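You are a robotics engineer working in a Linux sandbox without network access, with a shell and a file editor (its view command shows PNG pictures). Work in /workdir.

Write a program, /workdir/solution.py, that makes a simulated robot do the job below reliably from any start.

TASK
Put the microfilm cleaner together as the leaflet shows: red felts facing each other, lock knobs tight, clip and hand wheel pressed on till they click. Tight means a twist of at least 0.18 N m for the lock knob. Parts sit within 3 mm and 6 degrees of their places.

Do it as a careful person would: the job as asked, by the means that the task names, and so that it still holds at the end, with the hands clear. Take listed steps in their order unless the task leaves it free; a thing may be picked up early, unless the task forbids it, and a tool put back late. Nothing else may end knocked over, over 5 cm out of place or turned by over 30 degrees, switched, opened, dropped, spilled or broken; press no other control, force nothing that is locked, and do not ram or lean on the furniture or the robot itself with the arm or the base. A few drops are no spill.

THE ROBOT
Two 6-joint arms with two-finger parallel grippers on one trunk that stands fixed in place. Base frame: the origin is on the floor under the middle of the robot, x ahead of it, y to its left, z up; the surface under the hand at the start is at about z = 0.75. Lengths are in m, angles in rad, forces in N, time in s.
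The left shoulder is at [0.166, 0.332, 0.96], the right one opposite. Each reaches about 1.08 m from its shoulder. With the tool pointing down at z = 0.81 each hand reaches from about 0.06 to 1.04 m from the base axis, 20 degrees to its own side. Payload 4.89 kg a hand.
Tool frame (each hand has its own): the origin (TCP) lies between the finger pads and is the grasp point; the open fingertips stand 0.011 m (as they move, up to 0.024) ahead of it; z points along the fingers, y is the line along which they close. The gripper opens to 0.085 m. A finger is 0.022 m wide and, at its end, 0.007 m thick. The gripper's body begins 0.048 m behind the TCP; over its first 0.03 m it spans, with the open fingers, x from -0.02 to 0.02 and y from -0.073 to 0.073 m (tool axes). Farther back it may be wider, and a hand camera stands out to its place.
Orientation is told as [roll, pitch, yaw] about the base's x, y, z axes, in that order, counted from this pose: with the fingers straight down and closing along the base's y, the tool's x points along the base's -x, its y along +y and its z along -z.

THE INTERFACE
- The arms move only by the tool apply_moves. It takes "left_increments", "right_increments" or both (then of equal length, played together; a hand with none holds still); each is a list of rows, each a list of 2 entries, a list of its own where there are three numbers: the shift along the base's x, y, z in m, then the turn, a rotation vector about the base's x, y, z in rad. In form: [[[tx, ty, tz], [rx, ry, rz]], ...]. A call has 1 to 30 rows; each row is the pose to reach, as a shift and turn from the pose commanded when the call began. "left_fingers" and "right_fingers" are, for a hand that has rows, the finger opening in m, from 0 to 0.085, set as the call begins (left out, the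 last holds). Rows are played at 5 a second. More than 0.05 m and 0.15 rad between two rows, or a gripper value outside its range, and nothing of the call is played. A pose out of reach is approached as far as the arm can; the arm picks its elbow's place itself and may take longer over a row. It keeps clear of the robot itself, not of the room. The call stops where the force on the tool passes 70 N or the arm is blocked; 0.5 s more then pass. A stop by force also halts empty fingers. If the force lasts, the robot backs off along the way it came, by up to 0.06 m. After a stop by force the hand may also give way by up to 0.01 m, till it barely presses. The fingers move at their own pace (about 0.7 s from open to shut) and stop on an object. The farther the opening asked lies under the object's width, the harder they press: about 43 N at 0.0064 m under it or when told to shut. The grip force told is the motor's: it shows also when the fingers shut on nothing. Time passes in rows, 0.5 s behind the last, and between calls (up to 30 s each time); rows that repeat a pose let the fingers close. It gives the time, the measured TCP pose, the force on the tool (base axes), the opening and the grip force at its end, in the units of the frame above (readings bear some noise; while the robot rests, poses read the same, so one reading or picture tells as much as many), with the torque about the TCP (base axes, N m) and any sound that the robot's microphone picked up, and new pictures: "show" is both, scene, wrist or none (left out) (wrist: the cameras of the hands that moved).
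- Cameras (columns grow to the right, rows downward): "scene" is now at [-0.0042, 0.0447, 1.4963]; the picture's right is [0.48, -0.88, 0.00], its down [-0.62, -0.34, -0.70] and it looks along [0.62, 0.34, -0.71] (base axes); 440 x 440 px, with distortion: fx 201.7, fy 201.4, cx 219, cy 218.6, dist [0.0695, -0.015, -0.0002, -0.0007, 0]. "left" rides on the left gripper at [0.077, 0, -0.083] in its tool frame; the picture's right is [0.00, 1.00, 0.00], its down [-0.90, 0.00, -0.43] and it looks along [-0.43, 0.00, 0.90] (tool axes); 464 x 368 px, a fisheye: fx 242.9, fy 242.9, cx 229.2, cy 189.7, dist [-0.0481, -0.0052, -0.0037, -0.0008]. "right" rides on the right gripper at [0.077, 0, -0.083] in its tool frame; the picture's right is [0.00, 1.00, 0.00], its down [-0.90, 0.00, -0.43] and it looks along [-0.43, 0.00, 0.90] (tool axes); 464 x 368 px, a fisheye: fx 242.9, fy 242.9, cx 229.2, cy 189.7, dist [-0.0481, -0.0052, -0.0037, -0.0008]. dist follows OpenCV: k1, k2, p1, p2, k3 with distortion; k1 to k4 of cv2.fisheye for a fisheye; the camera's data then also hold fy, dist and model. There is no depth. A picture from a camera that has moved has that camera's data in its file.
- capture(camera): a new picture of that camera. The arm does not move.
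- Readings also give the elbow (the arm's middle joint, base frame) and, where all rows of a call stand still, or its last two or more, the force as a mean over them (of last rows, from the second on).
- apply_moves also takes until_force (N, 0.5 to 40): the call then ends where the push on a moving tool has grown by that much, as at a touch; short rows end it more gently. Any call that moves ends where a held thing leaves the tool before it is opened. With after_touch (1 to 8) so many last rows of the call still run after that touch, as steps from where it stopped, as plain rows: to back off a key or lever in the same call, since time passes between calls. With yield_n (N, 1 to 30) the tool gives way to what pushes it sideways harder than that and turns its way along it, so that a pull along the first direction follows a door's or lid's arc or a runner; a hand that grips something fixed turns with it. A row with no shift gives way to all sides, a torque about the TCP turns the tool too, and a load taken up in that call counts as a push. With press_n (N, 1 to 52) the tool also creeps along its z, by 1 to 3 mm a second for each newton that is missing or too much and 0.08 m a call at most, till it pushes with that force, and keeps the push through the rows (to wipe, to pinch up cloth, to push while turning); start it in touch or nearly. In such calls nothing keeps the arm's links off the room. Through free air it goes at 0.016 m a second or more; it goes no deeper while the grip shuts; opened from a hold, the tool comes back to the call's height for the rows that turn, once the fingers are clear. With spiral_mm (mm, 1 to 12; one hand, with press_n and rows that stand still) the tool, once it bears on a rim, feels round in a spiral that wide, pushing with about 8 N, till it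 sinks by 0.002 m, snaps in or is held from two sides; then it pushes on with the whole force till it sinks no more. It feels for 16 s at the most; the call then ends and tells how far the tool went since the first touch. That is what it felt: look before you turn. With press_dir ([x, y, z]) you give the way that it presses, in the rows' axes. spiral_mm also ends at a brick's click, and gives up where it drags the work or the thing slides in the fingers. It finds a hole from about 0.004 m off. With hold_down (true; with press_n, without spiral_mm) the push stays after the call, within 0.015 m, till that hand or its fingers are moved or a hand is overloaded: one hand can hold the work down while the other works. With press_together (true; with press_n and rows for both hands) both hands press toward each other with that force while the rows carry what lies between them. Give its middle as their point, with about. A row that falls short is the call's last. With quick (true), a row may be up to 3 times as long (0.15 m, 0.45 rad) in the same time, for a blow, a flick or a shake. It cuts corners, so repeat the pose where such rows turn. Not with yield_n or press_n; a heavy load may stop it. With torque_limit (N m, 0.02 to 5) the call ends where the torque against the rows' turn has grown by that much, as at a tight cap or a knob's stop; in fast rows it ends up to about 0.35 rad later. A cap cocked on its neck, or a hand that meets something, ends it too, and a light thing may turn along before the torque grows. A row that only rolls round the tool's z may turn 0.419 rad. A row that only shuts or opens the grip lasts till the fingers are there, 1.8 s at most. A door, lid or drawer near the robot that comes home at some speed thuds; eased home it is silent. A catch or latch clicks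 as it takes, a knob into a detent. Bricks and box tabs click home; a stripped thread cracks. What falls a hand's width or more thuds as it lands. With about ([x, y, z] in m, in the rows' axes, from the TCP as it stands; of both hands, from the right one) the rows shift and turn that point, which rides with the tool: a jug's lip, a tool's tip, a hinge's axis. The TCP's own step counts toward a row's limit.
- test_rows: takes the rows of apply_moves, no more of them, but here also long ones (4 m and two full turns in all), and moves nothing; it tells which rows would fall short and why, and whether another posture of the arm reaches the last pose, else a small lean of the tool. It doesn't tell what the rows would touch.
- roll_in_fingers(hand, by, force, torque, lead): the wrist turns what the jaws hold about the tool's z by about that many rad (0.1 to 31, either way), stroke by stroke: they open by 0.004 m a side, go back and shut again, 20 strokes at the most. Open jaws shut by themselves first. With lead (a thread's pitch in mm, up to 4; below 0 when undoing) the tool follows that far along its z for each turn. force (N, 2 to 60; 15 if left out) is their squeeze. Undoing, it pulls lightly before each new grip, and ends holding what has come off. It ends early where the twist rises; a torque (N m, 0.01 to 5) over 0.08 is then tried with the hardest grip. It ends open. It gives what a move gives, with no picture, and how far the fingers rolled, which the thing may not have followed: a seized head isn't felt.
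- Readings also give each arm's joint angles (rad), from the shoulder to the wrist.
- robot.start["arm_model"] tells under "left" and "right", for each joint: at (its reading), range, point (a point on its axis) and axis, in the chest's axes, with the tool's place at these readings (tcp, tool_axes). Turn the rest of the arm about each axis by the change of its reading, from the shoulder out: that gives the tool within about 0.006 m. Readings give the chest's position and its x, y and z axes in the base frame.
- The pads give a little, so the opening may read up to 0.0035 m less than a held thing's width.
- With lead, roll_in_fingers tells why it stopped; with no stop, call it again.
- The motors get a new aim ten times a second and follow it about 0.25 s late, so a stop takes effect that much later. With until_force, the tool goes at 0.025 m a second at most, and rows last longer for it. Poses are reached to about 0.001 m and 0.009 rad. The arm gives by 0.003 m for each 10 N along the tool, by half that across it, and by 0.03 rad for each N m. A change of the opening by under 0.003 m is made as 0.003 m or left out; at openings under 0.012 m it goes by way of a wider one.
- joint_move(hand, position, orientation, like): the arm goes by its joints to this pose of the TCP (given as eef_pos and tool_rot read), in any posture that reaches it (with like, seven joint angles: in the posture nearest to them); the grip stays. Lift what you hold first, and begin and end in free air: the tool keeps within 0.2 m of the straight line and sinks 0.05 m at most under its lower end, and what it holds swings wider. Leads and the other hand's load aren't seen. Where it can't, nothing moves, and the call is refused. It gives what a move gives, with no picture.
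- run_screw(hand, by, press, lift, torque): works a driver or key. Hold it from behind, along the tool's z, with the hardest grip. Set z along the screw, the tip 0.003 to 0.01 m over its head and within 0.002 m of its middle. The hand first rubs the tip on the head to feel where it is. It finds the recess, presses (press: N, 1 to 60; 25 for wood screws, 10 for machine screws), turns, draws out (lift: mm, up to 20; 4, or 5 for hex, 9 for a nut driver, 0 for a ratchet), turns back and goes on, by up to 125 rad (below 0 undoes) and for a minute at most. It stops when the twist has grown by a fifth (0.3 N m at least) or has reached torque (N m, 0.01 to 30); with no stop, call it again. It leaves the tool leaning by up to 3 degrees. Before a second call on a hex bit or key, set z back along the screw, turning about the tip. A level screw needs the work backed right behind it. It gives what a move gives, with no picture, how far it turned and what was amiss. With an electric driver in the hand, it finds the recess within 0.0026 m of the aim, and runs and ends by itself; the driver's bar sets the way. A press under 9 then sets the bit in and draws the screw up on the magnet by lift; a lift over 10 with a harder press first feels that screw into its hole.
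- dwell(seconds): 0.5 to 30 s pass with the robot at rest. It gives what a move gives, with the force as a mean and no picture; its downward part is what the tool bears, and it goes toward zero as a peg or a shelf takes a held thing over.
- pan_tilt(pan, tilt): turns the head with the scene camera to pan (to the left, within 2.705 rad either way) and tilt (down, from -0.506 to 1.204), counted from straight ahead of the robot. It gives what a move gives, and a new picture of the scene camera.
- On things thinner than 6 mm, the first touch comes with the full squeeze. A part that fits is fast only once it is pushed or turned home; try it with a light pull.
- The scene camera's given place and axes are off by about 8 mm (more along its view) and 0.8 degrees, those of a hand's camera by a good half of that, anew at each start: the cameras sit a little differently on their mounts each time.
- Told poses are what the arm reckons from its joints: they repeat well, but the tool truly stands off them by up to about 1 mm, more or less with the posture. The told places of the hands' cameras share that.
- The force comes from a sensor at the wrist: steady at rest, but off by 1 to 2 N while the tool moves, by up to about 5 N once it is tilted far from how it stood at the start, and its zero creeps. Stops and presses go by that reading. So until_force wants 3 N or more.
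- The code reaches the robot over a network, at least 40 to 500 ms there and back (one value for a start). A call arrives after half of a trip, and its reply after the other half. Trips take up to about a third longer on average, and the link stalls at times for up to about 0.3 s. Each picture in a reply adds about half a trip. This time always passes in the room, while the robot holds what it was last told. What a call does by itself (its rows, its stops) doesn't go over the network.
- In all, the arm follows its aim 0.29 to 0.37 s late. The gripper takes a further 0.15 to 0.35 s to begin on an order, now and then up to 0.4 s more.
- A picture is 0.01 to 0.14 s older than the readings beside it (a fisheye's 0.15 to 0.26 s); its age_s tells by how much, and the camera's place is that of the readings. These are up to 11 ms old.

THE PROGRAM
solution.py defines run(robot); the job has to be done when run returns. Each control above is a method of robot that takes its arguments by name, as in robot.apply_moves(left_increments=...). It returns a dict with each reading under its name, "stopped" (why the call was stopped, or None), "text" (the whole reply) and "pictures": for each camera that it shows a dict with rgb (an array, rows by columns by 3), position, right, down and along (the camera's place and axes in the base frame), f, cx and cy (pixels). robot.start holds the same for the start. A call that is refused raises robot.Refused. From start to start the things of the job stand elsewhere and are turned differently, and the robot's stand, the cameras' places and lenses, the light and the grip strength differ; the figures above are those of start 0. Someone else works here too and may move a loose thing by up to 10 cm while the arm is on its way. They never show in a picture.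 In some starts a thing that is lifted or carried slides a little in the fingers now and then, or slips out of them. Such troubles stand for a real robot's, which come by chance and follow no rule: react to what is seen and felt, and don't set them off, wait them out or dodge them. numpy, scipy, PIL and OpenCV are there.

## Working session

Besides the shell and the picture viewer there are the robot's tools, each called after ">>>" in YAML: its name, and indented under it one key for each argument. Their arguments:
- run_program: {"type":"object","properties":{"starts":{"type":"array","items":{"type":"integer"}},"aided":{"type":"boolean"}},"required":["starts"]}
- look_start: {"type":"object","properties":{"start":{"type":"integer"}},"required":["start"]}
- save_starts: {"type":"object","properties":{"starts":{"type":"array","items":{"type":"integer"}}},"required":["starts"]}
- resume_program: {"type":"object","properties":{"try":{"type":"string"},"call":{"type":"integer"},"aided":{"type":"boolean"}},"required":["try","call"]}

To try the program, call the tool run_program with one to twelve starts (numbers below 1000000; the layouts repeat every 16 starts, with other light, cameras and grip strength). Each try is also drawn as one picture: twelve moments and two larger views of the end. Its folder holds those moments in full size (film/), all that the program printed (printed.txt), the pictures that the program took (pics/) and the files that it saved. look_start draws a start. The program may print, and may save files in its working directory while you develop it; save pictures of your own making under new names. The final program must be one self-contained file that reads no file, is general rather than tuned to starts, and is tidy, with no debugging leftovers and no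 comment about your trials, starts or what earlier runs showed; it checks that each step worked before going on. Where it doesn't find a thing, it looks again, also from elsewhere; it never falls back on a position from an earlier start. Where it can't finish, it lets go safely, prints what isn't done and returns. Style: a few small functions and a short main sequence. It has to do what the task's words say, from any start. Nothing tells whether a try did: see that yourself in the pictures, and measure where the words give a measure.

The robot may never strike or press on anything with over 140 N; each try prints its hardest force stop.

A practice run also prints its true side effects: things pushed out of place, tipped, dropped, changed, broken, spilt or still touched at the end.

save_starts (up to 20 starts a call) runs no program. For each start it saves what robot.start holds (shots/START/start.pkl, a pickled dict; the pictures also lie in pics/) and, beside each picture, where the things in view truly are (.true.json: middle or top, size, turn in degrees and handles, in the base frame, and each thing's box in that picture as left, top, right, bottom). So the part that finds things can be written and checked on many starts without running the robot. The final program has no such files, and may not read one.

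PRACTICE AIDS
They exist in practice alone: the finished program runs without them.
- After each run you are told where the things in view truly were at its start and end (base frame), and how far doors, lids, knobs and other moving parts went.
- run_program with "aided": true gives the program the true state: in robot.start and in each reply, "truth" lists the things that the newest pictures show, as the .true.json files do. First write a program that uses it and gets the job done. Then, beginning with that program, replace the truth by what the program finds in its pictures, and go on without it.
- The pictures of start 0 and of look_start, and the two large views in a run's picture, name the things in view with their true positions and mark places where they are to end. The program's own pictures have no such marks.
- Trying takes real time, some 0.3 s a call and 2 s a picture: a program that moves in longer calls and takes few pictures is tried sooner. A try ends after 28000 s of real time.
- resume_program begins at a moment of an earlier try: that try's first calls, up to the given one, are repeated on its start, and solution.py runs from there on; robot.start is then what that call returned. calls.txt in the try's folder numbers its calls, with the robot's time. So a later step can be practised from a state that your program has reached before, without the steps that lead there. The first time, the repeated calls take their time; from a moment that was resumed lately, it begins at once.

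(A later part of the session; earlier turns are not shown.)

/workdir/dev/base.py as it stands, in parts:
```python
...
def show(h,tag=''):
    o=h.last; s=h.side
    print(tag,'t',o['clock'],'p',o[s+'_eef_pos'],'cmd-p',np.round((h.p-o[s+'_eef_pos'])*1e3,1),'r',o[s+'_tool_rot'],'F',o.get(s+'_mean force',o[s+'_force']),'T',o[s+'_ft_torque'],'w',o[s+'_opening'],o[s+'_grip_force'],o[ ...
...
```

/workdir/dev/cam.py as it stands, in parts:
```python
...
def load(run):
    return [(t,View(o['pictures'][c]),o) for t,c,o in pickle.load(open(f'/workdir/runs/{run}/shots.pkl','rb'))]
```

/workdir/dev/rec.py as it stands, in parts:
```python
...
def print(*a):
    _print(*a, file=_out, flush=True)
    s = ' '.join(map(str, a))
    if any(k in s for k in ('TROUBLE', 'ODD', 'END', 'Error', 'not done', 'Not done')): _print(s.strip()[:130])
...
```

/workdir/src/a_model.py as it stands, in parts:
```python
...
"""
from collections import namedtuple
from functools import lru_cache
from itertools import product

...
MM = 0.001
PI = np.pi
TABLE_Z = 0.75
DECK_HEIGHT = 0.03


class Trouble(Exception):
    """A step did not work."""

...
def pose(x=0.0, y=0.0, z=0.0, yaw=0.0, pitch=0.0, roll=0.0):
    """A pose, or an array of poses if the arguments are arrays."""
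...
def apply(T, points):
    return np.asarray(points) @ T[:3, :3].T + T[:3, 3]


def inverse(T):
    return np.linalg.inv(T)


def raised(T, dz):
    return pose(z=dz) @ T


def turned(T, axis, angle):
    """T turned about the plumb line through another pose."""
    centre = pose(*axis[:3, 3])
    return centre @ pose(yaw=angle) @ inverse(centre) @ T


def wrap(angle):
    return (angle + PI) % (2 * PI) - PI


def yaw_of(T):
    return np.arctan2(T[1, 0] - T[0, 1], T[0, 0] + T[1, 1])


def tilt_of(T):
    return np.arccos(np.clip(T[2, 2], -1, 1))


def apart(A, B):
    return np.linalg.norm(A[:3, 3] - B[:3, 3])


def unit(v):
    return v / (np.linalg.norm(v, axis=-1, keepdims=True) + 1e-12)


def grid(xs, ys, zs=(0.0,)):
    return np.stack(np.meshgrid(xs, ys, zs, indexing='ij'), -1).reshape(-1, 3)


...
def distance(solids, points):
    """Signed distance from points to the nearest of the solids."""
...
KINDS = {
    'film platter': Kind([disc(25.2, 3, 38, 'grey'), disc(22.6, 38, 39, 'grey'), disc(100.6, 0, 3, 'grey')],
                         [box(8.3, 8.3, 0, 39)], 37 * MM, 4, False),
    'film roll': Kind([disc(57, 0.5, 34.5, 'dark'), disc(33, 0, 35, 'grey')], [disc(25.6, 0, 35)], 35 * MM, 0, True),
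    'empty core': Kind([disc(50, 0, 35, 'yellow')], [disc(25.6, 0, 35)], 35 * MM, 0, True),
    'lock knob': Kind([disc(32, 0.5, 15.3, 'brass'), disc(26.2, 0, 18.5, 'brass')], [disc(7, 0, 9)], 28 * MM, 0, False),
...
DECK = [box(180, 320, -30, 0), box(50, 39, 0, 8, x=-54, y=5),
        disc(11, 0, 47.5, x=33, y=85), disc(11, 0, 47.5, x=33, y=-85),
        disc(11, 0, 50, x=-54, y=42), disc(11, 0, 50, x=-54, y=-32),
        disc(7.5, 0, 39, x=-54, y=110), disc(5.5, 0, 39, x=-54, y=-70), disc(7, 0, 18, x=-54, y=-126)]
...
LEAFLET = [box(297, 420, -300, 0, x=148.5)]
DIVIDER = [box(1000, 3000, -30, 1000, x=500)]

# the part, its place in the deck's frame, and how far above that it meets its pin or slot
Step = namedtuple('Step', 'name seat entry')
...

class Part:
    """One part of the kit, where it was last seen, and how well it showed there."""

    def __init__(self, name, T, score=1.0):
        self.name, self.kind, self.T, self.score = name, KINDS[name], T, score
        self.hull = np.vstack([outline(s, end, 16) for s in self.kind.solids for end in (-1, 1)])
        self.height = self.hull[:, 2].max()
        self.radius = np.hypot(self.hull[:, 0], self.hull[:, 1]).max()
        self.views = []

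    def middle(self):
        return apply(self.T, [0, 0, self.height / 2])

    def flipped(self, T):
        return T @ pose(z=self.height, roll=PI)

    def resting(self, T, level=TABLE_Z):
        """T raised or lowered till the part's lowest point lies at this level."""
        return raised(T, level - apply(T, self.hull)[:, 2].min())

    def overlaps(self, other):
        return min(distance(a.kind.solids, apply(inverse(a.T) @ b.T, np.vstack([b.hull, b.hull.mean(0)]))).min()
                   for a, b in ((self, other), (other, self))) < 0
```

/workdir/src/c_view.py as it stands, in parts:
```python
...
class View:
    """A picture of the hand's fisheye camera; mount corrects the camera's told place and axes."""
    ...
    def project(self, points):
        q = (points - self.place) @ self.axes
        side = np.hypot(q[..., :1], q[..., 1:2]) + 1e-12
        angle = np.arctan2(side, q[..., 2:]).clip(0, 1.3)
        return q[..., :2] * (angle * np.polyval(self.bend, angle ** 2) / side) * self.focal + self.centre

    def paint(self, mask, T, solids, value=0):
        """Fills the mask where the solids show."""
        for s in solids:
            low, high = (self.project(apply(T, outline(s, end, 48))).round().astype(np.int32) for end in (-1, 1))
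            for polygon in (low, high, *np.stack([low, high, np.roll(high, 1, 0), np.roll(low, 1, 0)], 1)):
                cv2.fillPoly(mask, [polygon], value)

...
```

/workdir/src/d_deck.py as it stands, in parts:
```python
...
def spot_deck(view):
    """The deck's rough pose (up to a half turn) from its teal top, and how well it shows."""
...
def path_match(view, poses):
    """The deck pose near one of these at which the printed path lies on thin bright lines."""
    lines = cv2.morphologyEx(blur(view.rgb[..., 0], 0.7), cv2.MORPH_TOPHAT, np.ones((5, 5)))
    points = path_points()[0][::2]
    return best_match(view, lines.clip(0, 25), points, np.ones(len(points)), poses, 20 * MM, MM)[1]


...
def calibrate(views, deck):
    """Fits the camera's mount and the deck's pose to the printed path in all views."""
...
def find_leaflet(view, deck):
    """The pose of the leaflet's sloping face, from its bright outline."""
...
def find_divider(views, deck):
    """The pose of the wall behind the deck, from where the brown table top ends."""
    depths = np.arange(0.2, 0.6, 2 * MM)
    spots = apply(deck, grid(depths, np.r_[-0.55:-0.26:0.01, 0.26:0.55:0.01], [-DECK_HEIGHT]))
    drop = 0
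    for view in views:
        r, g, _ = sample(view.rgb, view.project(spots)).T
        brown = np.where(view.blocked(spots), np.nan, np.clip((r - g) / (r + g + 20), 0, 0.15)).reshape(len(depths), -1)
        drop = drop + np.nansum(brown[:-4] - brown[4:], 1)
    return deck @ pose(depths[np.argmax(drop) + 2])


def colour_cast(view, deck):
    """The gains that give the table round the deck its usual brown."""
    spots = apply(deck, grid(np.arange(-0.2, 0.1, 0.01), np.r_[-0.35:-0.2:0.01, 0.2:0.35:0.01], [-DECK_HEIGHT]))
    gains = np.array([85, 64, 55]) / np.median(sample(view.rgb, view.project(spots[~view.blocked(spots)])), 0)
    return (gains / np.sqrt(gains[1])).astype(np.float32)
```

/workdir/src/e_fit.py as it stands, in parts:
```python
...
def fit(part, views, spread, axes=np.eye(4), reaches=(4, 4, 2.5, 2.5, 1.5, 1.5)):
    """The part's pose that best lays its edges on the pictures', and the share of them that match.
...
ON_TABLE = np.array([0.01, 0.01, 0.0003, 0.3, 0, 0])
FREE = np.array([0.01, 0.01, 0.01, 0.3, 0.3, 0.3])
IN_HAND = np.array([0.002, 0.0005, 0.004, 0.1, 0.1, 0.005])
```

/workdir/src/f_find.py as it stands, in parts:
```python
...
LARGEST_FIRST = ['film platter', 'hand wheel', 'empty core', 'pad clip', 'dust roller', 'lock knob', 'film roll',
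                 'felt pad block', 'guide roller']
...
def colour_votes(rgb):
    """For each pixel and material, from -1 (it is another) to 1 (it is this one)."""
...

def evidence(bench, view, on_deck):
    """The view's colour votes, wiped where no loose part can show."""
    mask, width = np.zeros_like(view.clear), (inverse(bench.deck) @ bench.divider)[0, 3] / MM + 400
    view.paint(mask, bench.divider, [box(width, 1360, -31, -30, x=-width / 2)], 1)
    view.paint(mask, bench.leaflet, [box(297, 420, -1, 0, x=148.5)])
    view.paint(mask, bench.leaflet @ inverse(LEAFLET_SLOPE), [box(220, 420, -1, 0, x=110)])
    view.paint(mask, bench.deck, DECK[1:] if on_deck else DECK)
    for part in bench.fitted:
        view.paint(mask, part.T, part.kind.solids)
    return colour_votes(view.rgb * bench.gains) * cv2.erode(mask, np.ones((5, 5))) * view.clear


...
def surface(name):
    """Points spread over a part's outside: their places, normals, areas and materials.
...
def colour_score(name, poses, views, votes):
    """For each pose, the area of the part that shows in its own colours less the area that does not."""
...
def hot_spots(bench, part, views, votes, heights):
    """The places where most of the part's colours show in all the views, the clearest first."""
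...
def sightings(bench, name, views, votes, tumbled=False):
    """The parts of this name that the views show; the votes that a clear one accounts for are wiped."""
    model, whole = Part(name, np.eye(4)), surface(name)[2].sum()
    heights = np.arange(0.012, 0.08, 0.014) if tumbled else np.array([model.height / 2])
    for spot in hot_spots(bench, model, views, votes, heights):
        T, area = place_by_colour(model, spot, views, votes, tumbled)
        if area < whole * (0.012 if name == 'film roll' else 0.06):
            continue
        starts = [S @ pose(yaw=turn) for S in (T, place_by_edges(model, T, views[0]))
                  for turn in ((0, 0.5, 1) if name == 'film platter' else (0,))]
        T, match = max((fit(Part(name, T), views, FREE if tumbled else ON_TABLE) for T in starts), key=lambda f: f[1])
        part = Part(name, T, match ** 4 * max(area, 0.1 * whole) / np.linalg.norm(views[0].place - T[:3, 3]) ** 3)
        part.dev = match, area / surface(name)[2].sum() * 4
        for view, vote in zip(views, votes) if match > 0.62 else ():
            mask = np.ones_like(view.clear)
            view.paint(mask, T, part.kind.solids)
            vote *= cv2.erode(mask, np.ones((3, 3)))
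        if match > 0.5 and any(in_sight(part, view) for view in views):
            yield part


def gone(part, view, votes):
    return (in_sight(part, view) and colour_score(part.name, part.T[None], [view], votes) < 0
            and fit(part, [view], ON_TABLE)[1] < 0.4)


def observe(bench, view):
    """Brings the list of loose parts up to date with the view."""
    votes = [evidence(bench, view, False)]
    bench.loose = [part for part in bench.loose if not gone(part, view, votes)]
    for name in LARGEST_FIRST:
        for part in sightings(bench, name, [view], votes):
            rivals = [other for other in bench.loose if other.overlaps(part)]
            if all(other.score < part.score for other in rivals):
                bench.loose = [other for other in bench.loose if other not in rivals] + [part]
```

```bash
cd /workdir && grep -h calibrated runs/01[12]*/log.txt | awk '{print $NF}' | sort -n | head -3
cat > src/b_arm.py <<'E'


# ---------------------------------------------------------------- the arm

ROLL_LIMIT = 2.8     # of the last joint
STRETCH = 0.803      # of upper arm and forearm together, short of a straight elbow
BERTH = 0.013        # kept round hand and load in free air
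PAD = 0.015          # from the TCP down to where the pads take a part
OPEN = 0.085
CAMERA = np.array([-0.077, 0.0, 0.083])


def tip_depth(opening):
    """How far the fingertips stand below the TCP."""
    return np.sqrt(0.05715 ** 2 - (opening / 2 - 0.005) ** 2) - 0.0321


@lru_cache(None)
def hand_balls(opening):
    """Rows of x, y, z, radius that fill the hand, in its own frame."""
    w, tip = opening / 2 / MM, -tip_depth(opening) / MM
    half = [(x, w + 3.5, tip + 3.5, 3.5) for x in (-7.5, 0, 7.5)]
    half += [(x, w + 6.5, tip + z, 6.5) for x in (-4.5, 4.5) for z in (13, 23, 33)]
    half += [(0, w + 13, tip + 52, 15), (0, (w + 68) / 2, tip + 65, 20), (0, 50, 66, 20), (0, 35, 85, 25)]
    body = [(0, 0, 75, 28), (0, 0, 110, 42), (0, 0, 150, 42), (0, 0, 190, 46), (0, 0, 242, 60),
            (-50, 0, 100, 26), (-76, 0, 96, 28), (34, 0, 112, 20)]
    return np.array(half + [(x, -y, z, r) for x, y, z, r in half] + body) * MM


class Hand:
    """The left arm with its gripper and camera."""

    def __init__(self, robot):
        self.robot, self.reply = robot, robot.start
        self.base = np.add(robot.start['chest position'], robot.start['arm_model']['left']['point'][0])
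        self.aim = self.measured()
        self.mount = np.zeros(6)
        self.heard = ''

    def measured(self):
        roll, pitch, yaw = self.reply['left_tool_rot']
        return pose(*self.reply['left_eef_pos'], yaw, pitch, roll)

    def opening(self):
        return self.reply['left_opening']

    def heading(self, T):
        """The direction of the arm's plane when the hand is at T."""
        x, y = (apply(T, [0, 0, 0.242]) - self.base)[:2]
        return np.arctan2(y, x) + np.arcsin(min(1, 0.134 / np.hypot(x, y)))

    def roll(self, T):
        """The angle of the last joint when the hand is at T."""
        heading = self.heading(T)
        return np.arctan2(*np.array([-np.sin(heading), np.cos(heading)]) @ T[:2, :2])

    def wrist(self, T):
        """The middles of the wrist's first two joints when the hand is at T."""
        heading, roll = self.heading(T), self.roll(T)
        second = apply(T, [-0.1 * np.cos(roll), 0.1 * np.sin(roll), 0.242])
        return second + 0.127 * np.array([-np.sin(heading), np.cos(heading), 0]), second

    def slack(self, T):
        """By how much T lies within the arm's reach."""
        span = np.linalg.norm(self.wrist(T)[0] - self.base)
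        return min(STRETCH - span, span - 0.2, ROLL_LIMIT - abs(self.roll(T)))

    def balls(self, T, opening):
        """Rows of x, y, z, radius that fill hand, wrist and forearm at T."""
        (first, second), hand = self.wrist(T), hand_balls(opening)
        forearm = first - 0.08 * unit(first - self.base)
        arm = [[*second, 0.062], [*(first + second) / 2, 0.05], [*first, 0.062], [*forearm, 0.055]]
        return np.vstack([np.c_[apply(T, hand[:, :3]), hand[:, 3]], arm])

    def between(self, A, B, step=0.04, turn=0.135):
        """Poses from A to B, turning the way round that the last joint allows."""
        yaws = [self.heading(T) + self.roll(T) for T in (A, B)]
        leans = [Rotation.from_matrix((T @ pose(yaw=-yaw))[:3, :3]).as_rotvec() for T, yaw in zip((A, B), yaws)]
        angle = np.linalg.norm(leans[1] - leans[0]) + abs(yaws[1] - yaws[0])
        t = np.linspace(0, 1, int(max(apart(A, B) / step, angle / turn)) + 2)[1:]
        poses = pose(*(A[:3, 3] + np.outer(t, (B - A)[:3, 3])).T, yaws[0] + t * (yaws[1] - yaws[0]))
        poses[:, :3, :3] = Rotation.from_rotvec(leans[0] + np.outer(t, leans[1] - leans[0])).as_matrix() @ poses[:, :3, :3]
        return list(poses)

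    def play(self, poses, opening=None, **options):
        """Moves through the poses; tells whether the move was stopped."""
        if opening is not None:
            options['left_fingers'] = float(min(opening, OPEN))
        for i in range(0, len(poses), 30):
            rows = [[(T - self.aim)[:3, 3].tolist(),
                     Rotation.from_matrix(T[:3, :3] @ self.aim[:3, :3].T).as_rotvec().tolist()]
                    for T in poses[i:i + 30]]
            self.reply = self.robot.apply_moves(left_increments=rows, **options)
            self.heard += str(self.reply.get('heard') or '')
            self.aim = self.measured() if self.reply['stopped'] or 'press_n' in options else poses[i:i + 30][-1]
            if self.reply['stopped']:
                return True
        return False

    def move(self, T, opening=None, step=0.04, turn=0.135, **options):
        return self.play(self.between(self.aim, T, step, turn), opening, **options)

    def feel(self, T, force=6):
        """Moves gently to T; tells whether something stopped the hand."""
        return self.move(T, step=0.004, until_force=force)

    def follow(self, corners, opening=None):
        """Moves through free air from corner to corner."""
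        poses = [self.aim]
        for T in corners:
            if not np.allclose(T, poses[-1], atol=1e-4):
                poses += self.between(poses[-1], T, 0.045, 0.14)
        if self.play(poses[1:] + poses[-1:], opening):
            raise Trouble(f'the arm was {self.reply["stopped"]}')

    def grip(self, opening):
        self.play([self.aim], opening)
        return self.opening()

    def look(self):
        picture = self.robot.capture(camera='left')['pictures']['left']
        return View(picture, self.mount, self.measured(), self.opening())


class Bench:
    """What is known to stand on the table, and the hand's way among it."""

    def __init__(self, hand):
        self.hand = hand
        self.deck = self.leaflet = self.divider = self.gains = None
        self.loose, self.fitted = [], []
        self.target = None      # the part that is being worked on
        self.load = None        # that part while the fingers carry it

    def gaps(self, balls, without=None):
        """The room round each ball; leaflet and divider are given a wider berth than the kit."""
        things = [(self.leaflet, LEAFLET, 0.006), (self.divider, DIVIDER, 0.006), (self.deck, DECK, 0)]
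        things += [(p.T, p.kind.solids, 0) for p in self.loose + self.fitted if p not in (without, self.load)]
        gaps = [distance(solids, apply(inverse(T), balls[..., :3])) - berth for T, solids, berth in things]
        return np.min(gaps, 0) - balls[..., 3]

    def swept(self, poses, opening):
        """For each pose, the balls that fill the arm and its load."""
        hull = apply(inverse(self.load.grasp), self.load.hull) if self.load else np.zeros((0, 3))
        return np.array([np.vstack([self.hand.balls(T, opening), np.c_[apply(T, hull), 0 * hull[:, 0]]]) for T in poses])

    def room(self, poses, opening, without=None):
        """The least room that the arm has at these poses; a little is enough over the table top."""
        slack = min(self.hand.slack(T) for T in poses)
        if slack < 0:
            return slack
        balls = self.swept(poses, opening)
        return min(slack, self.gaps(balls, without).min(), 4 * (balls[..., 2] - balls[..., 3] - TABLE_Z - MM).min())

    def above(self, T, opening):
        """The lowest pose straight over T from which the hand can move off sideways."""
        poses = [raised(T, dz) for dz in np.arange(0.01, 0.12, 0.005)]
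        balls = self.swept(poses, opening)
        room = self.gaps(balls).min(1).clip(max=BERTH)
        room[(balls[..., 2] - balls[..., 3]).min(1) < TABLE_Z + 0.05] = -1
        return poses[np.argmax(room > room.max() - MM)]

    def route(self, goal, back, opening):
        """A way to the goal, drawn back towards the robot so far, that rises only where it must."""
        start, hand = self.hand.aim, self.hand
        corners = [start] + [pose(*-back * self.deck[:3, 0]) @ T for T in (start, goal)] * (back > 0) + [goal]
        poses = np.array([start] + [T for A, B in zip(corners, corners[1:]) for T in hand.between(A, B, 0.022)])
        places = poses[:, :3, 3].copy()
        if self.load:
            poses[:, 2, 3] = places[:, 2].min()
        rises = np.arange(0, 0.16, 0.008)
        room = self.gaps(self.swept(poses, opening) + rises[:, None, None, None] * [0, 0, 1, 0]).min(2).clip(max=BERTH)
        need = rises[np.argmax(room > room.max(0) - MM, 0)] + poses[:, 2, 3]
        need[[0, -1]] = places[[0, -1], 2]
        way = np.cumsum(np.r_[0, np.linalg.norm(np.diff(places, axis=0), axis=1).clip(0.01)])
        poses[:, 2, 3] = (need - np.abs(way[:, None] - way)).max(1)
        room = min(BERTH, self.room(poses[1:], opening))
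        return list(poses), room, poses[:, 2, 3].max() + back / 5 - 30 * room

    def travel(self, goal, opening=None):
        """Takes the hand to the goal by a clear way."""
        width = max(self.hand.opening(), opening or 0)
        routes = []
        for back in (0, 0.08, 0.16, 0.26):
            routes.append(self.route(goal, back, width))
            poses, room, _ = min(routes, key=lambda route: route[2])
            if room > BERTH - MM and max(T[2, 3] for T in poses) < max(goal[2, 3], self.hand.aim[2, 3]) + 0.03:
                break
        if room < min(0, self.room([self.hand.aim], width)):
            raise Trouble('there is no clear way for the hand')
        self.hand.follow(poses[::1 if self.load else 2] + [goal], opening)
E
python3 - <<'E'
s=open('/workdir/src/a_model.py').read()
i=s.index("# the part, its place in the deck's frame"); j=s.index('class Part')
s=s[:i]+'''# seat: the part's place in the deck's frame; entry: how far above that it meets its pin or slot;
# rest: how far above it the part stops till it is screwed or pressed home;
# aside: it comes down so far off along its own x till it is so high over its seat
Step = namedtuple('Step', 'words name seat entry rest aside')


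def make_step(words, name, x, y, z, top, yaw=0, rest=0, aside=(0, 0)):
    return Step(words, name, pose(x * MM, y * MM, z * MM, np.radians(yaw)), (top - z) * MM, rest * MM,
                np.multiply(aside, MM))


STEPS = [
    make_step('feed platter', 'film platter', 33, 85, 3, 47.5),
    make_step('take-up platter', 'film platter', 33, -85, 3, 47.5),
    make_step('film roll', 'film roll', 33, 85, 6, 47.5),
    make_step('empty core', 'empty core', 33, -85, 6, 47.5),
    make_step('feed lock knob', 'lock knob', 33, 85, 42, 47.5, rest=5.5),
    make_step('take-up lock knob', 'lock knob', 33, -85, 42, 47.5, rest=5.5),
    make_step('far felt', 'felt pad block', -43.6, 5, 0, 8, yaw=180, aside=(2.5, 4)),
    make_step('near felt', 'felt pad block', -64.4, 5, 0, 8, aside=(-4, 13)),
    make_step('pad clip', 'pad clip', -54, 5, 41, 50, yaw=90, rest=2),
    make_step('dust roller', 'dust roller', -54, 110, 3, 39),
    make_step('guide roller', 'guide roller', -54, -70, 3, 39),
    make_step('hand wheel', 'hand wheel', -54, -126, 3, 18, yaw=-90, rest=2),
]


'''+s[j:]
s=s.replace('''        self.views = []
''','''        self.views = []     # the pictures that its pose rests on
        self.grasp = self.width = self.step = None
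''')
open('/workdir/src/a_model.py','w').write(s)

s=open('/workdir/src/d_deck.py').read()
s=s.replace("depths = np.arange(0.2, 0.6, 2 * MM)","depths = np.arange(0.3, 0.6, 2 * MM)")
open('/workdir/src/d_deck.py','w').write(s)

s=open('/workdir/src/f_find.py').read()
s=s.replace('''def evidence(bench, view, on_deck):
    """The view's colour votes, wiped where no loose part can show."""''','''def evidence(bench, view, deck=DECK, known=()):
    """The view's colour votes, wiped off the table, on these solids of the deck and on known parts."""''')
s=s.replace("view.paint(mask, bench.deck, DECK[1:] if on_deck else DECK)\n    for part in bench.fitted:","view.paint(mask, bench.deck, deck)\n    for part in [*bench.fitted, *known]:")
s=s.replace("        part.dev = match, area / surface(name)[2].sum() * 4\n","        part.views = list(views)\n")
i=s.index('def observe')
s=s[:i]+'''def observe(bench, view):
    """Brings the list of loose parts up to date with the view; returns those that it shows afresh."""
    votes = [evidence(bench, view)]
    bench.loose = [part for part in bench.loose if not gone(part, view, votes)]
    for name in LARGEST_FIRST:
        for part in sightings(bench, name, [view], votes):
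            rivals = [other for other in bench.loose if other.overlaps(part)]
            if all(other.score < part.score for other in rivals):
                bench.loose = [other for other in bench.loose if other not in rivals] + [part]
    return [part for part in bench.loose if view in part.views]


def settle(part, spot):
    """Tidies the measured pose of a part that may have fallen from the spot."""
    T = part.T
    if part.kind.reversible and (T[2, 2] if abs(T[2, 2]) > 0.5 else T[:2, 2] @ (part.middle() - spot)[:2]) < 0:
        T = part.flipped(T)
    if tilt_of(T) < 0.1:
        T = pose(*T[:3, 3], yaw_of(T))
    elif not part.kind.symmetry:
        T = T @ pose(yaw=np.arctan2(T[2, 1], T[2, 0]))
    for level in (TABLE_Z, TABLE_Z + DECK_HEIGHT):
        if apart(T, part.resting(T, level)) < 2.5 * MM:
            T = part.resting(T, level)
    part.T = T


def observe_tumbled(bench, name, views, spot):
    """Finds the parts of this name in several views of a spot, however they lie."""
    sure = [part for part in bench.loose if part.name != name and fit(part, views, ON_TABLE)[1] > 0.6]
    votes, found = [evidence(bench, view, DECK[1:], sure) for view in views], []
    for part in sorted(sightings(bench, name, views, votes, tumbled=True), key=lambda p: -p.score):
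        if not any(part.overlaps(other) and np.linalg.norm(part.middle() - other.middle()) < 0.018 for other in found):
            settle(part, spot)
            found.append(part)
    bench.loose = [other for other in bench.loose if other in sure or not any(map(other.overlaps, found))] + found
    return found
'''
s=s.replace("evidence(bench, view, False)","evidence(bench, view)")
open('/workdir/src/f_find.py','w').write(s)
E
cat > src/g_look.py <<'E'


# ---------------------------------------------------------------- looking round

def camera_at(x, y, z, yaw=0.0, lean=0.0):
    return pose(x, y, z, yaw, -lean) @ pose(*-CAMERA)


def find_deck(bench):
    """Finds the deck and the leaflet, and by the deck's print how the camera truly sits on the hand."""
    hand = bench.hand
    for lookout in [hand.aim] + [camera_at(0.45, y, 1.2) for y in (0.4, 0.1, 0.7)]:
        hand.follow([lookout])
        score, deck = spot_deck(hand.look())
        if score < 0.2:
            continue
        hand.follow([deck @ camera_at(-0.06, 0, 0.34)])
        views = [hand.look()]
        score, deck = spot_deck(views[0])
        if score < 0.6:
            continue
        deck = path_match(views[0], [deck @ pose(yaw=turn) for turn in np.radians(range(-4, 5))])
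        for place in [(-0.05, 0.11, 0.2, 0, 0), (-0.02, 0.17, 0.21, -1.5, 0.4), (-0.02, -0.02, 0.2, -1.5, 0),
                      (-0.19, 0, 0.19, 0, 0.4), (-0.05, -0.11, 0.2, 0, 0), (-0.02, -0.17, 0.21, 1.5, 0.4),
                      (-0.02, 0.02, 0.2, 1.5, 0)]:
            hand.follow([deck @ camera_at(*place)])
            views.append(hand.look())
        hand.follow([deck @ camera_at(-0.1, 0, 0.33)])
        mount, deck, share = calibrate(views, deck)
        if share > 0.4:
            hand.mount, bench.deck, bench.divider = mount, deck, deck @ pose(1.0)
            bench.leaflet, bench.gains = find_leaflet(views[0], deck), colour_cast(views[0], deck)
            return
    raise Trouble('the deck was not found')


def survey(bench):
    """Looks over the whole table."""
    views = []
    for x, y, lean in [(-0.02, -0.38, 0.2), (-0.18, -0.38, 0), (-0.2, 0, 0), (-0.18, 0.38, 0), (-0.02, 0.38, 0.2)]:
        bench.travel(bench.deck @ camera_at(x, y, 0.33, 0, lean), OPEN)
        views.append(bench.hand.look())
    bench.divider = find_divider([views[0], views[-1]], bench.deck)
    for view in views:
        observe(bench, view)
    return views


def viewpoints(bench, spot):
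    """Three free poses from which the hand looks at the spot: from straight above if it can, then wide apart."""
    heading, poses = bench.hand.heading(pose(*spot)), []
    for lean, turn in product((0, 0.2, 0.4, 0.6, 0.8), (0, 0.6, -0.6, 1.3, -1.3)):
        heights = (pose(*spot[:2], TABLE_Z, heading + turn, -lean) @ pose(x=0.02, z=z) for z in (0.135, 0.19, 0.26))
        poses += list(islice((T for T in heights if bench.room([T], OPEN) > BERTH + 5 * MM), 1))
    rays, nearness = np.array([unit(apply(T, CAMERA) - spot) for T in poses]), np.zeros(len(poses))
    for _ in poses[:3]:
        i = np.argmin(nearness.clip(np.cos(0.6)))
        nearness = np.maximum(nearness, rays @ rays[i])
        yield poses[i]


def inspect(bench, name, spot, closely):
    """The part of this name next to the spot: at a glance if it stands there, else from three sides."""
    def off(part):
        return np.linalg.norm((part.middle() - spot)[:2])

    views = []
    for T in viewpoints(bench, spot):
        bench.travel(T, OPEN)
        views.append(bench.hand.look())
        found = [part for part in observe(bench, views[-1]) if part.name == name and off(part) < 0.03]
        if found and not closely:
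            return min(found, key=off)
    found = observe_tumbled(bench, name, views, spot) if views else []
    return min((part for part in found if off(part) < 0.15), key=off, default=None)


def likely_spots(bench, step):
    """Where to look for a step's part: where it was lost, where it was seen, wherever its colours show."""
    def known():
        parts = [part for part in bench.loose if part.name == step.name]
        return [part.middle() for part in sorted(parts, key=lambda part: apart(part.T, bench.deck @ step.seat))]

    if bench.target:
        bench.loose = [part for part in bench.loose if part is not bench.target]
        yield bench.target.middle()
    yield from known()
    views = survey(bench)
    yield from known()
    needed = [later.name for later in STEPS[len(bench.fitted):] if later.name != step.name]
    others = [part for part in bench.loose if [p.name for p in bench.loose].count(part.name) <= needed.count(part.name)]
    for view in views:
        votes = [evidence(bench, view, DECK[1:], others)]
        yield from hot_spots(bench, Part(step.name, np.eye(4)), [view], votes, np.array([0.02]))


def locate(bench, step):
    """A freshly seen part for the step; after a mishap it may lie in any way."""
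    visited = []
    for spot in likely_spots(bench, step):
        if all(np.linalg.norm((spot - other)[:2]) > 0.03 for other in visited):
            visited.append(spot)
            part = inspect(bench, step.name, spot, closely=bench.target is not None)
            if part:
                return part
    raise Trouble('the part was not found')
E
rm src/g_steps.py src/h_main.py
cat > src/h_take.py <<'E'


# ---------------------------------------------------------------- taking and setting down

GAP = 0.018     # by which the jaws are wider than a part as they come down round it


def jaw_width(part, grasp):
    body = part.kind.solids[0]
    return round(2 * body.half[0] if body.round else np.ptp(part.hull @ unit(grasp[:3, 1] * [1, 1, 0])), 4)


def grasps(part, upright):
    """Poses of the hand, in the part's frame, that hold it, each with what it costs in sureness."""
    body, tumbled = part.kind.solids[0], tilt_of(part.T) > 0.5
    yaws = np.arange(0, 2 * PI, PI / 6 if body.round else PI if upright or body.half[0] > 0.03 else PI / 2)
    leans = [0] if upright else np.arange(-12, 12) * PI / 12 if tumbled else np.arange(-4, 5) * 0.15
    cants = [0] if upright or tumbled or body.round else np.arange(-2, 3) * 0.15
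    for yaw, lean, cant, back in product(yaws, leans, cants, [0] if upright else np.arange(4) * 4 * MM):
        middle = body.centre[0] * abs(np.cos(yaw)), 0, part.kind.grip_z - PAD
        grasp = pose(*middle, yaw, -lean, cant) @ pose(z=PAD + back)
        balls = hand_balls(jaw_width(part, grasp) + GAP)
        clear = (distance(part.kind.solids, apply(grasp, balls[:, :3])) - balls[:, 3]).min() > 0
        if clear and tilt_of(part.T @ grasp) < 1.1:
            yield grasp, 0.6 * back + 0.01 * abs(cant) + 0.006 * (not body.round) * abs(np.sin(yaw))


def plan(bench, part, places, upright):
    """The grasp and the place that leave the hand most room; None where none is free."""
    def merit(T, openings):
        room = min(bench.room([T], openings[0], part), bench.room([T, raised(T, 0.02), raised(T, 0.06)], openings[1], part))
        return min(room, 0.012) - 0.0005 * abs(bench.hand.roll(T)) - 0.005 * tilt_of(T) ** 2 if room > 0 else -np.inf

    options, best = [], (-np.inf, None)
    for grasp, cost in grasps(part, upright):
        width = jaw_width(part, grasp)
        options.append((merit(part.T @ grasp, (width, width + GAP)) - cost, grasp, width))
    for taking, grasp, width in sorted(options, key=lambda option: -option[0]):
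        for place in places if taking + 0.012 > best[0] else ():
            if tilt_of(place @ grasp) < 1.1:
                best = max(best, (taking + merit(place @ grasp, (width, width + 0.004)), (grasp, place)), key=lambda b: b[0])
    return best[1]


def measure(part, view):
    """Refines the part's pose with a nearer view, if it is still there."""
    T, match = fit(part, [view], ON_TABLE)
    if match < 0.4 or apart(T, part.T) > 0.005:
        raise Trouble('the part is no longer where it was seen')
    part.views.append(view)
    stands = tilt_of(part.T) < 0.01 and part.T[2, 3] < TABLE_Z + 0.003
    part.T = fit(part, part.views, ON_TABLE if stands else FREE)[0]


def grip(bench, part, grasp):
    """Shuts the fingers on the part."""
    hand, part.width = bench.hand, jaw_width(part, grasp)
    hover = bench.above(part.T @ grasp, part.width + GAP)
    bench.travel(hover, part.width + GAP)
    measure(part, hand.look())
    hand.follow([raised(part.T @ grasp, hover[2, 3] - (part.T @ grasp)[2, 3])])
    if hand.feel(part.T @ grasp) and apart(hand.aim, part.T @ grasp) > 0.003:
        raise Trouble('the fingers met something on their way down')
    measure(part, hand.look())
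    grasp = inverse(part.T) @ hand.measured()
    across = unit(grasp[:3, 1] * [1, 1, 0])     # the jaws draw the part into their middle
    part.grasp = pose(*-across * (across @ apply(grasp, [0, 0, -PAD]))) @ grasp
    if abs(hand.grip(0) - part.width) > 0.0055:
        raise Trouble('the jaws did not shut on the part')


def check_hold(bench):
    if bench.hand.opening() < bench.load.width - 0.007:
        raise Trouble('the part slipped out of the fingers')


def lift(bench, part):
    hand, bench.load = bench.hand, part
    stopped = hand.feel(bench.above(hand.aim, part.width), force=15)
    check_hold(bench)
    if stopped:
        raise Trouble('the part does not come free')


def check_load(bench):
    """Measures how the carried part sits in the fingers now."""
    check_hold(bench)
    part, view = bench.load, bench.hand.look()
    part.T = view.hand @ inverse(part.grasp)
    T, match = fit(part, [view], IN_HAND, view.hand)
    for x, z, pitch in product((0, -0.003, 0.003), (0, -0.005), (0, -0.15, 0.15)) if match < 0.6 else ():
        start = view.hand @ pose(x, 0, z - PAD, pitch=pitch) @ pose(z=PAD) @ inverse(part.grasp)
        T, match = max((T, match), fit(Part(part.name, start), [view], IN_HAND, view.hand), key=lambda f: f[1])
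    if match < 0.4:
        raise Trouble('the part has shifted in the fingers')
    shifts = view.project(apply(T, part.hull)) - view.project(apply(part.T, part.hull))
    if np.sqrt(np.mean(shifts ** 2) * 2) > 1.5:
        part.T, part.grasp = T, inverse(T) @ view.hand


def let_go(bench, part):
    hand, bench.load = bench.hand, None
    opening = part.width + (0.012 if bench.room([hand.aim], part.width + 0.012, part) > 2 * MM else 0.004)
    hand.grip(opening)
    hand.follow([bench.above(hand.aim, opening)])


def free_spots(bench, part):
    """Places on the table with room all round, the nearest first."""
    spots = apply(bench.deck, grid(np.arange(-0.25, 0.11, 0.03), np.arange(-0.45, 0.46, 0.03), [-DECK_HEIGHT]))
    room = bench.gaps(np.c_[spots + [0, 0, 0.02], np.full(len(spots), part.radius)], part)
    spans = np.linalg.norm((spots - bench.hand.base)[:, :2], axis=1)
    spots = spots[(room > 0.05) & (spans > 0.4) & (spans < 0.78)]
    return sorted(spots, key=lambda spot: np.linalg.norm(spot - part.T[:3, 3]))


def set_down(bench, place):
    hand, part = bench.hand, bench.load
    hand.feel(raised(place @ part.grasp, -0.006), force=4)
    part.T = place
    let_go(bench, part)


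def ferry(bench, part, seat):
    """Stands a part that the upright hand cannot take on a free spot; if upside down, lays it on its side first."""
    tips = (PI / 2, -PI / 2) if tilt_of(part.T) > 2.1 else (0,)
    places = [part.resting(pose(*spot, yaw_of(seat) + turn, tip))
              for spot, turn, tip in product(free_spots(bench, part)[:12:4], (0, -0.9, 0.9, -1.8, 1.8), tips)]
    choice = plan(bench, part, places, upright=False)
    if choice is None:
        raise Trouble('the part cannot be reached')
    grip(bench, part, choice[0])
    lift(bench, part)
    bench.travel(bench.above(choice[1] @ part.grasp, part.width))
    check_load(bench)
    set_down(bench, choice[1])


def free_hand(bench):
    """After a mishap: puts down what the fingers still hold and lifts the hand clear."""
    hand, part = bench.hand, bench.load
    if part:
        part.T = hand.measured() @ inverse(part.grasp)
        if hand.grip(0) > part.width - 0.007 and not hand.feel(bench.above(hand.aim, part.width), force=15):
            place = part.resting(pose(*free_spots(bench, part)[0] - part.T[:3, 3]) @ part.T)
            bench.travel(bench.above(place @ part.grasp, part.width))
            set_down(bench, place)
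        bench.load = None
    if hand.reply['left_grip_force'] > 3:
        hand.grip(hand.opening() + 0.008)
    hand.feel(raised(hand.aim, max(0.0, TABLE_Z + 0.13 - hand.aim[2, 3])), force=15)
E
cat > src/i_steps.py <<'E'


# ---------------------------------------------------------------- fitting

def seats(bench, step):
    """The poses in which a part may take its place."""
    n = KINDS[step.name].symmetry or 12
    return [bench.deck @ step.seat @ pose(yaw=2 * PI * k / n) for k in range(n)]


def at_seat(bench, T, step):
    off, n = inverse(bench.deck @ step.seat) @ T, KINDS[step.name].symmetry
    turn = abs(wrap(yaw_of(off) * n)) / n if n in (1, 2) else 0
    return np.hypot(*off[:2, 3]) < 2.5 * MM and abs(off[2, 3]) < step.rest + 2.5 * MM and max(turn, tilt_of(off)) < 0.08


def lower(bench, seat, step):
    """Lowers the carried part on to its pin or into its slot; tells whether it went all the way."""
    hand, part = bench.hand, bench.load
    goal, (aside, height) = seat @ part.grasp, step.aside

    def home():
        check_hold(bench)
        return hand.measured()[2, 3] - goal[2, 3] - step.rest < min(0.006, max(0.0035, (step.entry - step.rest) / 2))

    if aside:
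        off = raised(seat @ pose(aside) @ part.grasp, height)
        hand.follow([raised(off, hand.aim[2, 3] - off[2, 3])])
        if hand.feel(off, force=4):
            return False
    hand.follow([raised(goal, hand.aim[2, 3] - goal[2, 3])])
    hand.feel(raised(goal, -0.004))
    if not home() and not aside:
        hand.play([hand.aim] * 3, press_n=8, spiral_mm=3)
        hand.feel(raised(hand.aim, goal[2, 3] - 0.004 - hand.aim[2, 3]))
    return home()


def insert(bench, seat, step):
    """Carries the part over and sets it in; where it catches, tries again a little turned or shifted."""
    hand, part = bench.hand, bench.load
    nudges = {'film platter': [pose(yaw=turn) for turn in (0, 0.1, -0.1)],
              'felt pad block': [pose(x * MM) for x in (0, 1, 2)]}.get(part.name, [pose()] * 2)
    for nudge in nudges:
        bench.travel(bench.above(raised(seat @ part.grasp, step.entry), part.width))
        check_load(bench)
        if lower(bench, seat @ nudge, step):
            part.T, bench.load = seat, None
            return
        lift(bench, part)
    raise Trouble('the part does not go in')


def twist(hand, axis):
    """Turns the knob on in small steps with the hardest grip; tells whether it came tight."""
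    slack = hand.reply['left_ft_torque'][2]
    hand.grip(0)
    for _ in range(6):
        hand.play([turned(hand.aim, axis, -0.05)] * 2)
        if abs(hand.reply['left_ft_torque'][2] - slack) > TIGHT:
            return True
    return False


def tighten(bench, part):
    """Runs the gripped knob down its stud in long strokes with a light grip, then twists it tight."""
    hand, axis, light = bench.hand, part.T, part.width - 3 * MM
    hand.move(raised(hand.aim, -MM), light)
    for _ in range(14):
        angle = hand.roll(hand.aim) + ROLL_LIMIT - 0.1
        end = raised(turned(hand.aim, axis, -angle), -angle / (2 * PI) * THREAD_PITCH)
        stopped = hand.move(end, turn=0.4, torque_limit=0.15)
        hand.grip(part.width + 0.009)
        z = max(hand.measured()[2, 3], axis[2, 3] + part.kind.grip_z)
        hand.move(pose(*axis[:2, 3], z, hand.heading(hand.aim) + (ROLL_LIMIT - 0.1) * (not stopped)), turn=0.4)
        if stopped and twist(hand, axis):
            return
        if hand.grip(light) < light - 0.0005:
            break
    raise Trouble('the knob does not come tight')


def press_home(bench, part):
    """Presses on the part with the shut fingertips, harder step by step, till it clicks."""
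    hand = bench.hand
    x, z = (-0.003, 0.019) if part.name == 'hand wheel' else (0, 0.012)
    touch = min((part.T @ pose(x, 0, z + tip_depth(0), yaw) for yaw in (0, PI)), key=lambda T: abs(hand.roll(T)))
    bench.travel(raised(touch, 0.04), 0)
    hand.feel(raised(touch, -0.003), force=5)
    while 'snap' not in hand.heard and hand.reply['left_force'][2] < 52 and hand.aim[2, 3] > touch[2, 3] - 0.025:
        hand.move(raised(hand.aim, -0.003), step=0.0015)
    hand.follow([raised(touch, 0.04)])
    if 'snap' not in hand.heard:
        raise Trouble('the part does not click')


def sits_right(bench, part, view):
    """Whether the view shows the part, by its edges and its colours, in its place."""
    T, match = fit(part, [view], ON_TABLE)
    colours = colour_score(part.name, T[None], [view], [colour_votes(view.rgb * bench.gains) * view.clear])
    return match > 0.45 and colours > -0.015 * surface(part.name)[2].sum() and at_seat(bench, T, part.step)


def check_seat(bench, part):
    """Looks whether the part sits in its place, and with the second felt whether the first still does."""
    bench.travel(raised(bench.hand.aim, 0.02), 0.06)
    view = bench.hand.look()
    if not sits_right(bench, part, view):
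        raise Trouble('the part does not sit in its place')
    bench.loose.remove(part)
    bench.fitted.append(part)


def do_step(bench, step):
    """Fits the step's part, or else brings it to where the hand can take it."""
    hand = bench.hand
    part = bench.target = locate(bench, step)
    part.step, placed = step, at_seat(bench, part.T, step)
    if not placed or part.name == 'lock knob':
        choice = plan(bench, part, seats(bench, step), upright=True) if tilt_of(part.T) < 0.5 else None
        if choice is None:
            return ferry(bench, part, bench.deck @ step.seat)
        grasp, seat = choice
        grip(bench, part, grasp)
        if part.name == 'lock knob':
            seat = seat @ pose(yaw=ROLL_LIMIT - 0.2 - hand.roll(seat @ grasp))
        if not placed:
            hand.heard = ''
            lift(bench, part)
            insert(bench, seat, step)
        if part.name == 'lock knob':
            tighten(bench, part)
        let_go(bench, part)
    if part.name in ('pad clip', 'hand wheel') and 'snap' not in hand.heard:
        press_home(bench, part)
    check_seat(bench, part)
    bench.target, hand.heard = None, ''
E
cat > src/j_main.py <<'E'


# ---------------------------------------------------------------- main sequence

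def park_right_arm(robot):
    shift = np.array([0.3, -0.5, 1.05]) - robot.start['right_eef_pos']
    n = int(np.linalg.norm(shift) / 0.04) + 1
    robot.apply_moves(right_increments=[[(shift * k / n).tolist(), [0, 0, 0]] for k in range(1, n + 1)])


def assemble(bench):
    """Works through the leaflet's steps, taking a step up again after a mishap."""
    tries, mishap = Counter(), False
    while len(bench.fitted) < len(STEPS):
        step = STEPS[len(bench.fitted)]
        tries[step.words] += 1
        if tries[step.words] > MOST_TRIES:
            raise Trouble(f'the {step.words} could not be fitted')
        try:
            if mishap:
                free_hand(bench)
                mishap = False
            do_step(bench, step)
        except (Trouble, bench.hand.robot.Refused) as trouble:
            print(f'{step.words}: {trouble}')
            mishap = True


def withdraw(bench):
    """Empties the hand and takes it up, clear of the cleaner."""
    with suppress(Trouble, bench.hand.robot.Refused):
        if bench.deck is not None:
            free_hand(bench)
            bench.travel(bench.deck @ camera_at(-0.1, 0, 0.25), OPEN)


def run(robot):
    bench = Bench(Hand(robot))
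    try:
        park_right_arm(robot)
        find_deck(bench)
        survey(bench)
        assemble(bench)
        print('The cleaner is put together.')
    except (Trouble, robot.Refused) as trouble:
        print(f'Stopped: {trouble}. Not done:', ', '.join(step.words for step in STEPS[len(bench.fitted):]))
    withdraw(bench)
E
python3 - <<'E'
s=open('/workdir/src/a_model.py').read()
s=s.replace("from collections import namedtuple\n","from collections import Counter, namedtuple\nfrom contextlib import suppress\n").replace("from itertools import product","from itertools import islice, product")
s=s.replace("DECK_HEIGHT = 0.03\n","DECK_HEIGHT = 0.03\nTHREAD_PITCH = 1 * MM\nTIGHT = 0.27        # N m: the twist of 0.18 that is asked for, with a margin\nMOST_TRIES = 10     # for one step\n")
open('/workdir/src/a_model.py','w').write(s)
E
wc -l src/*.py
```

```text
0.5
0.5
0.51
  214 src/a_model.py
  191 src/b_arm.py
   63 src/c_view.py
  127 src/d_deck.py
   74 src/e_fit.py
  187 src/f_find.py
  106 src/g_look.py
  151 src/h_take.py
  137 src/i_steps.py
   47 src/j_main.py
 1297 total
```

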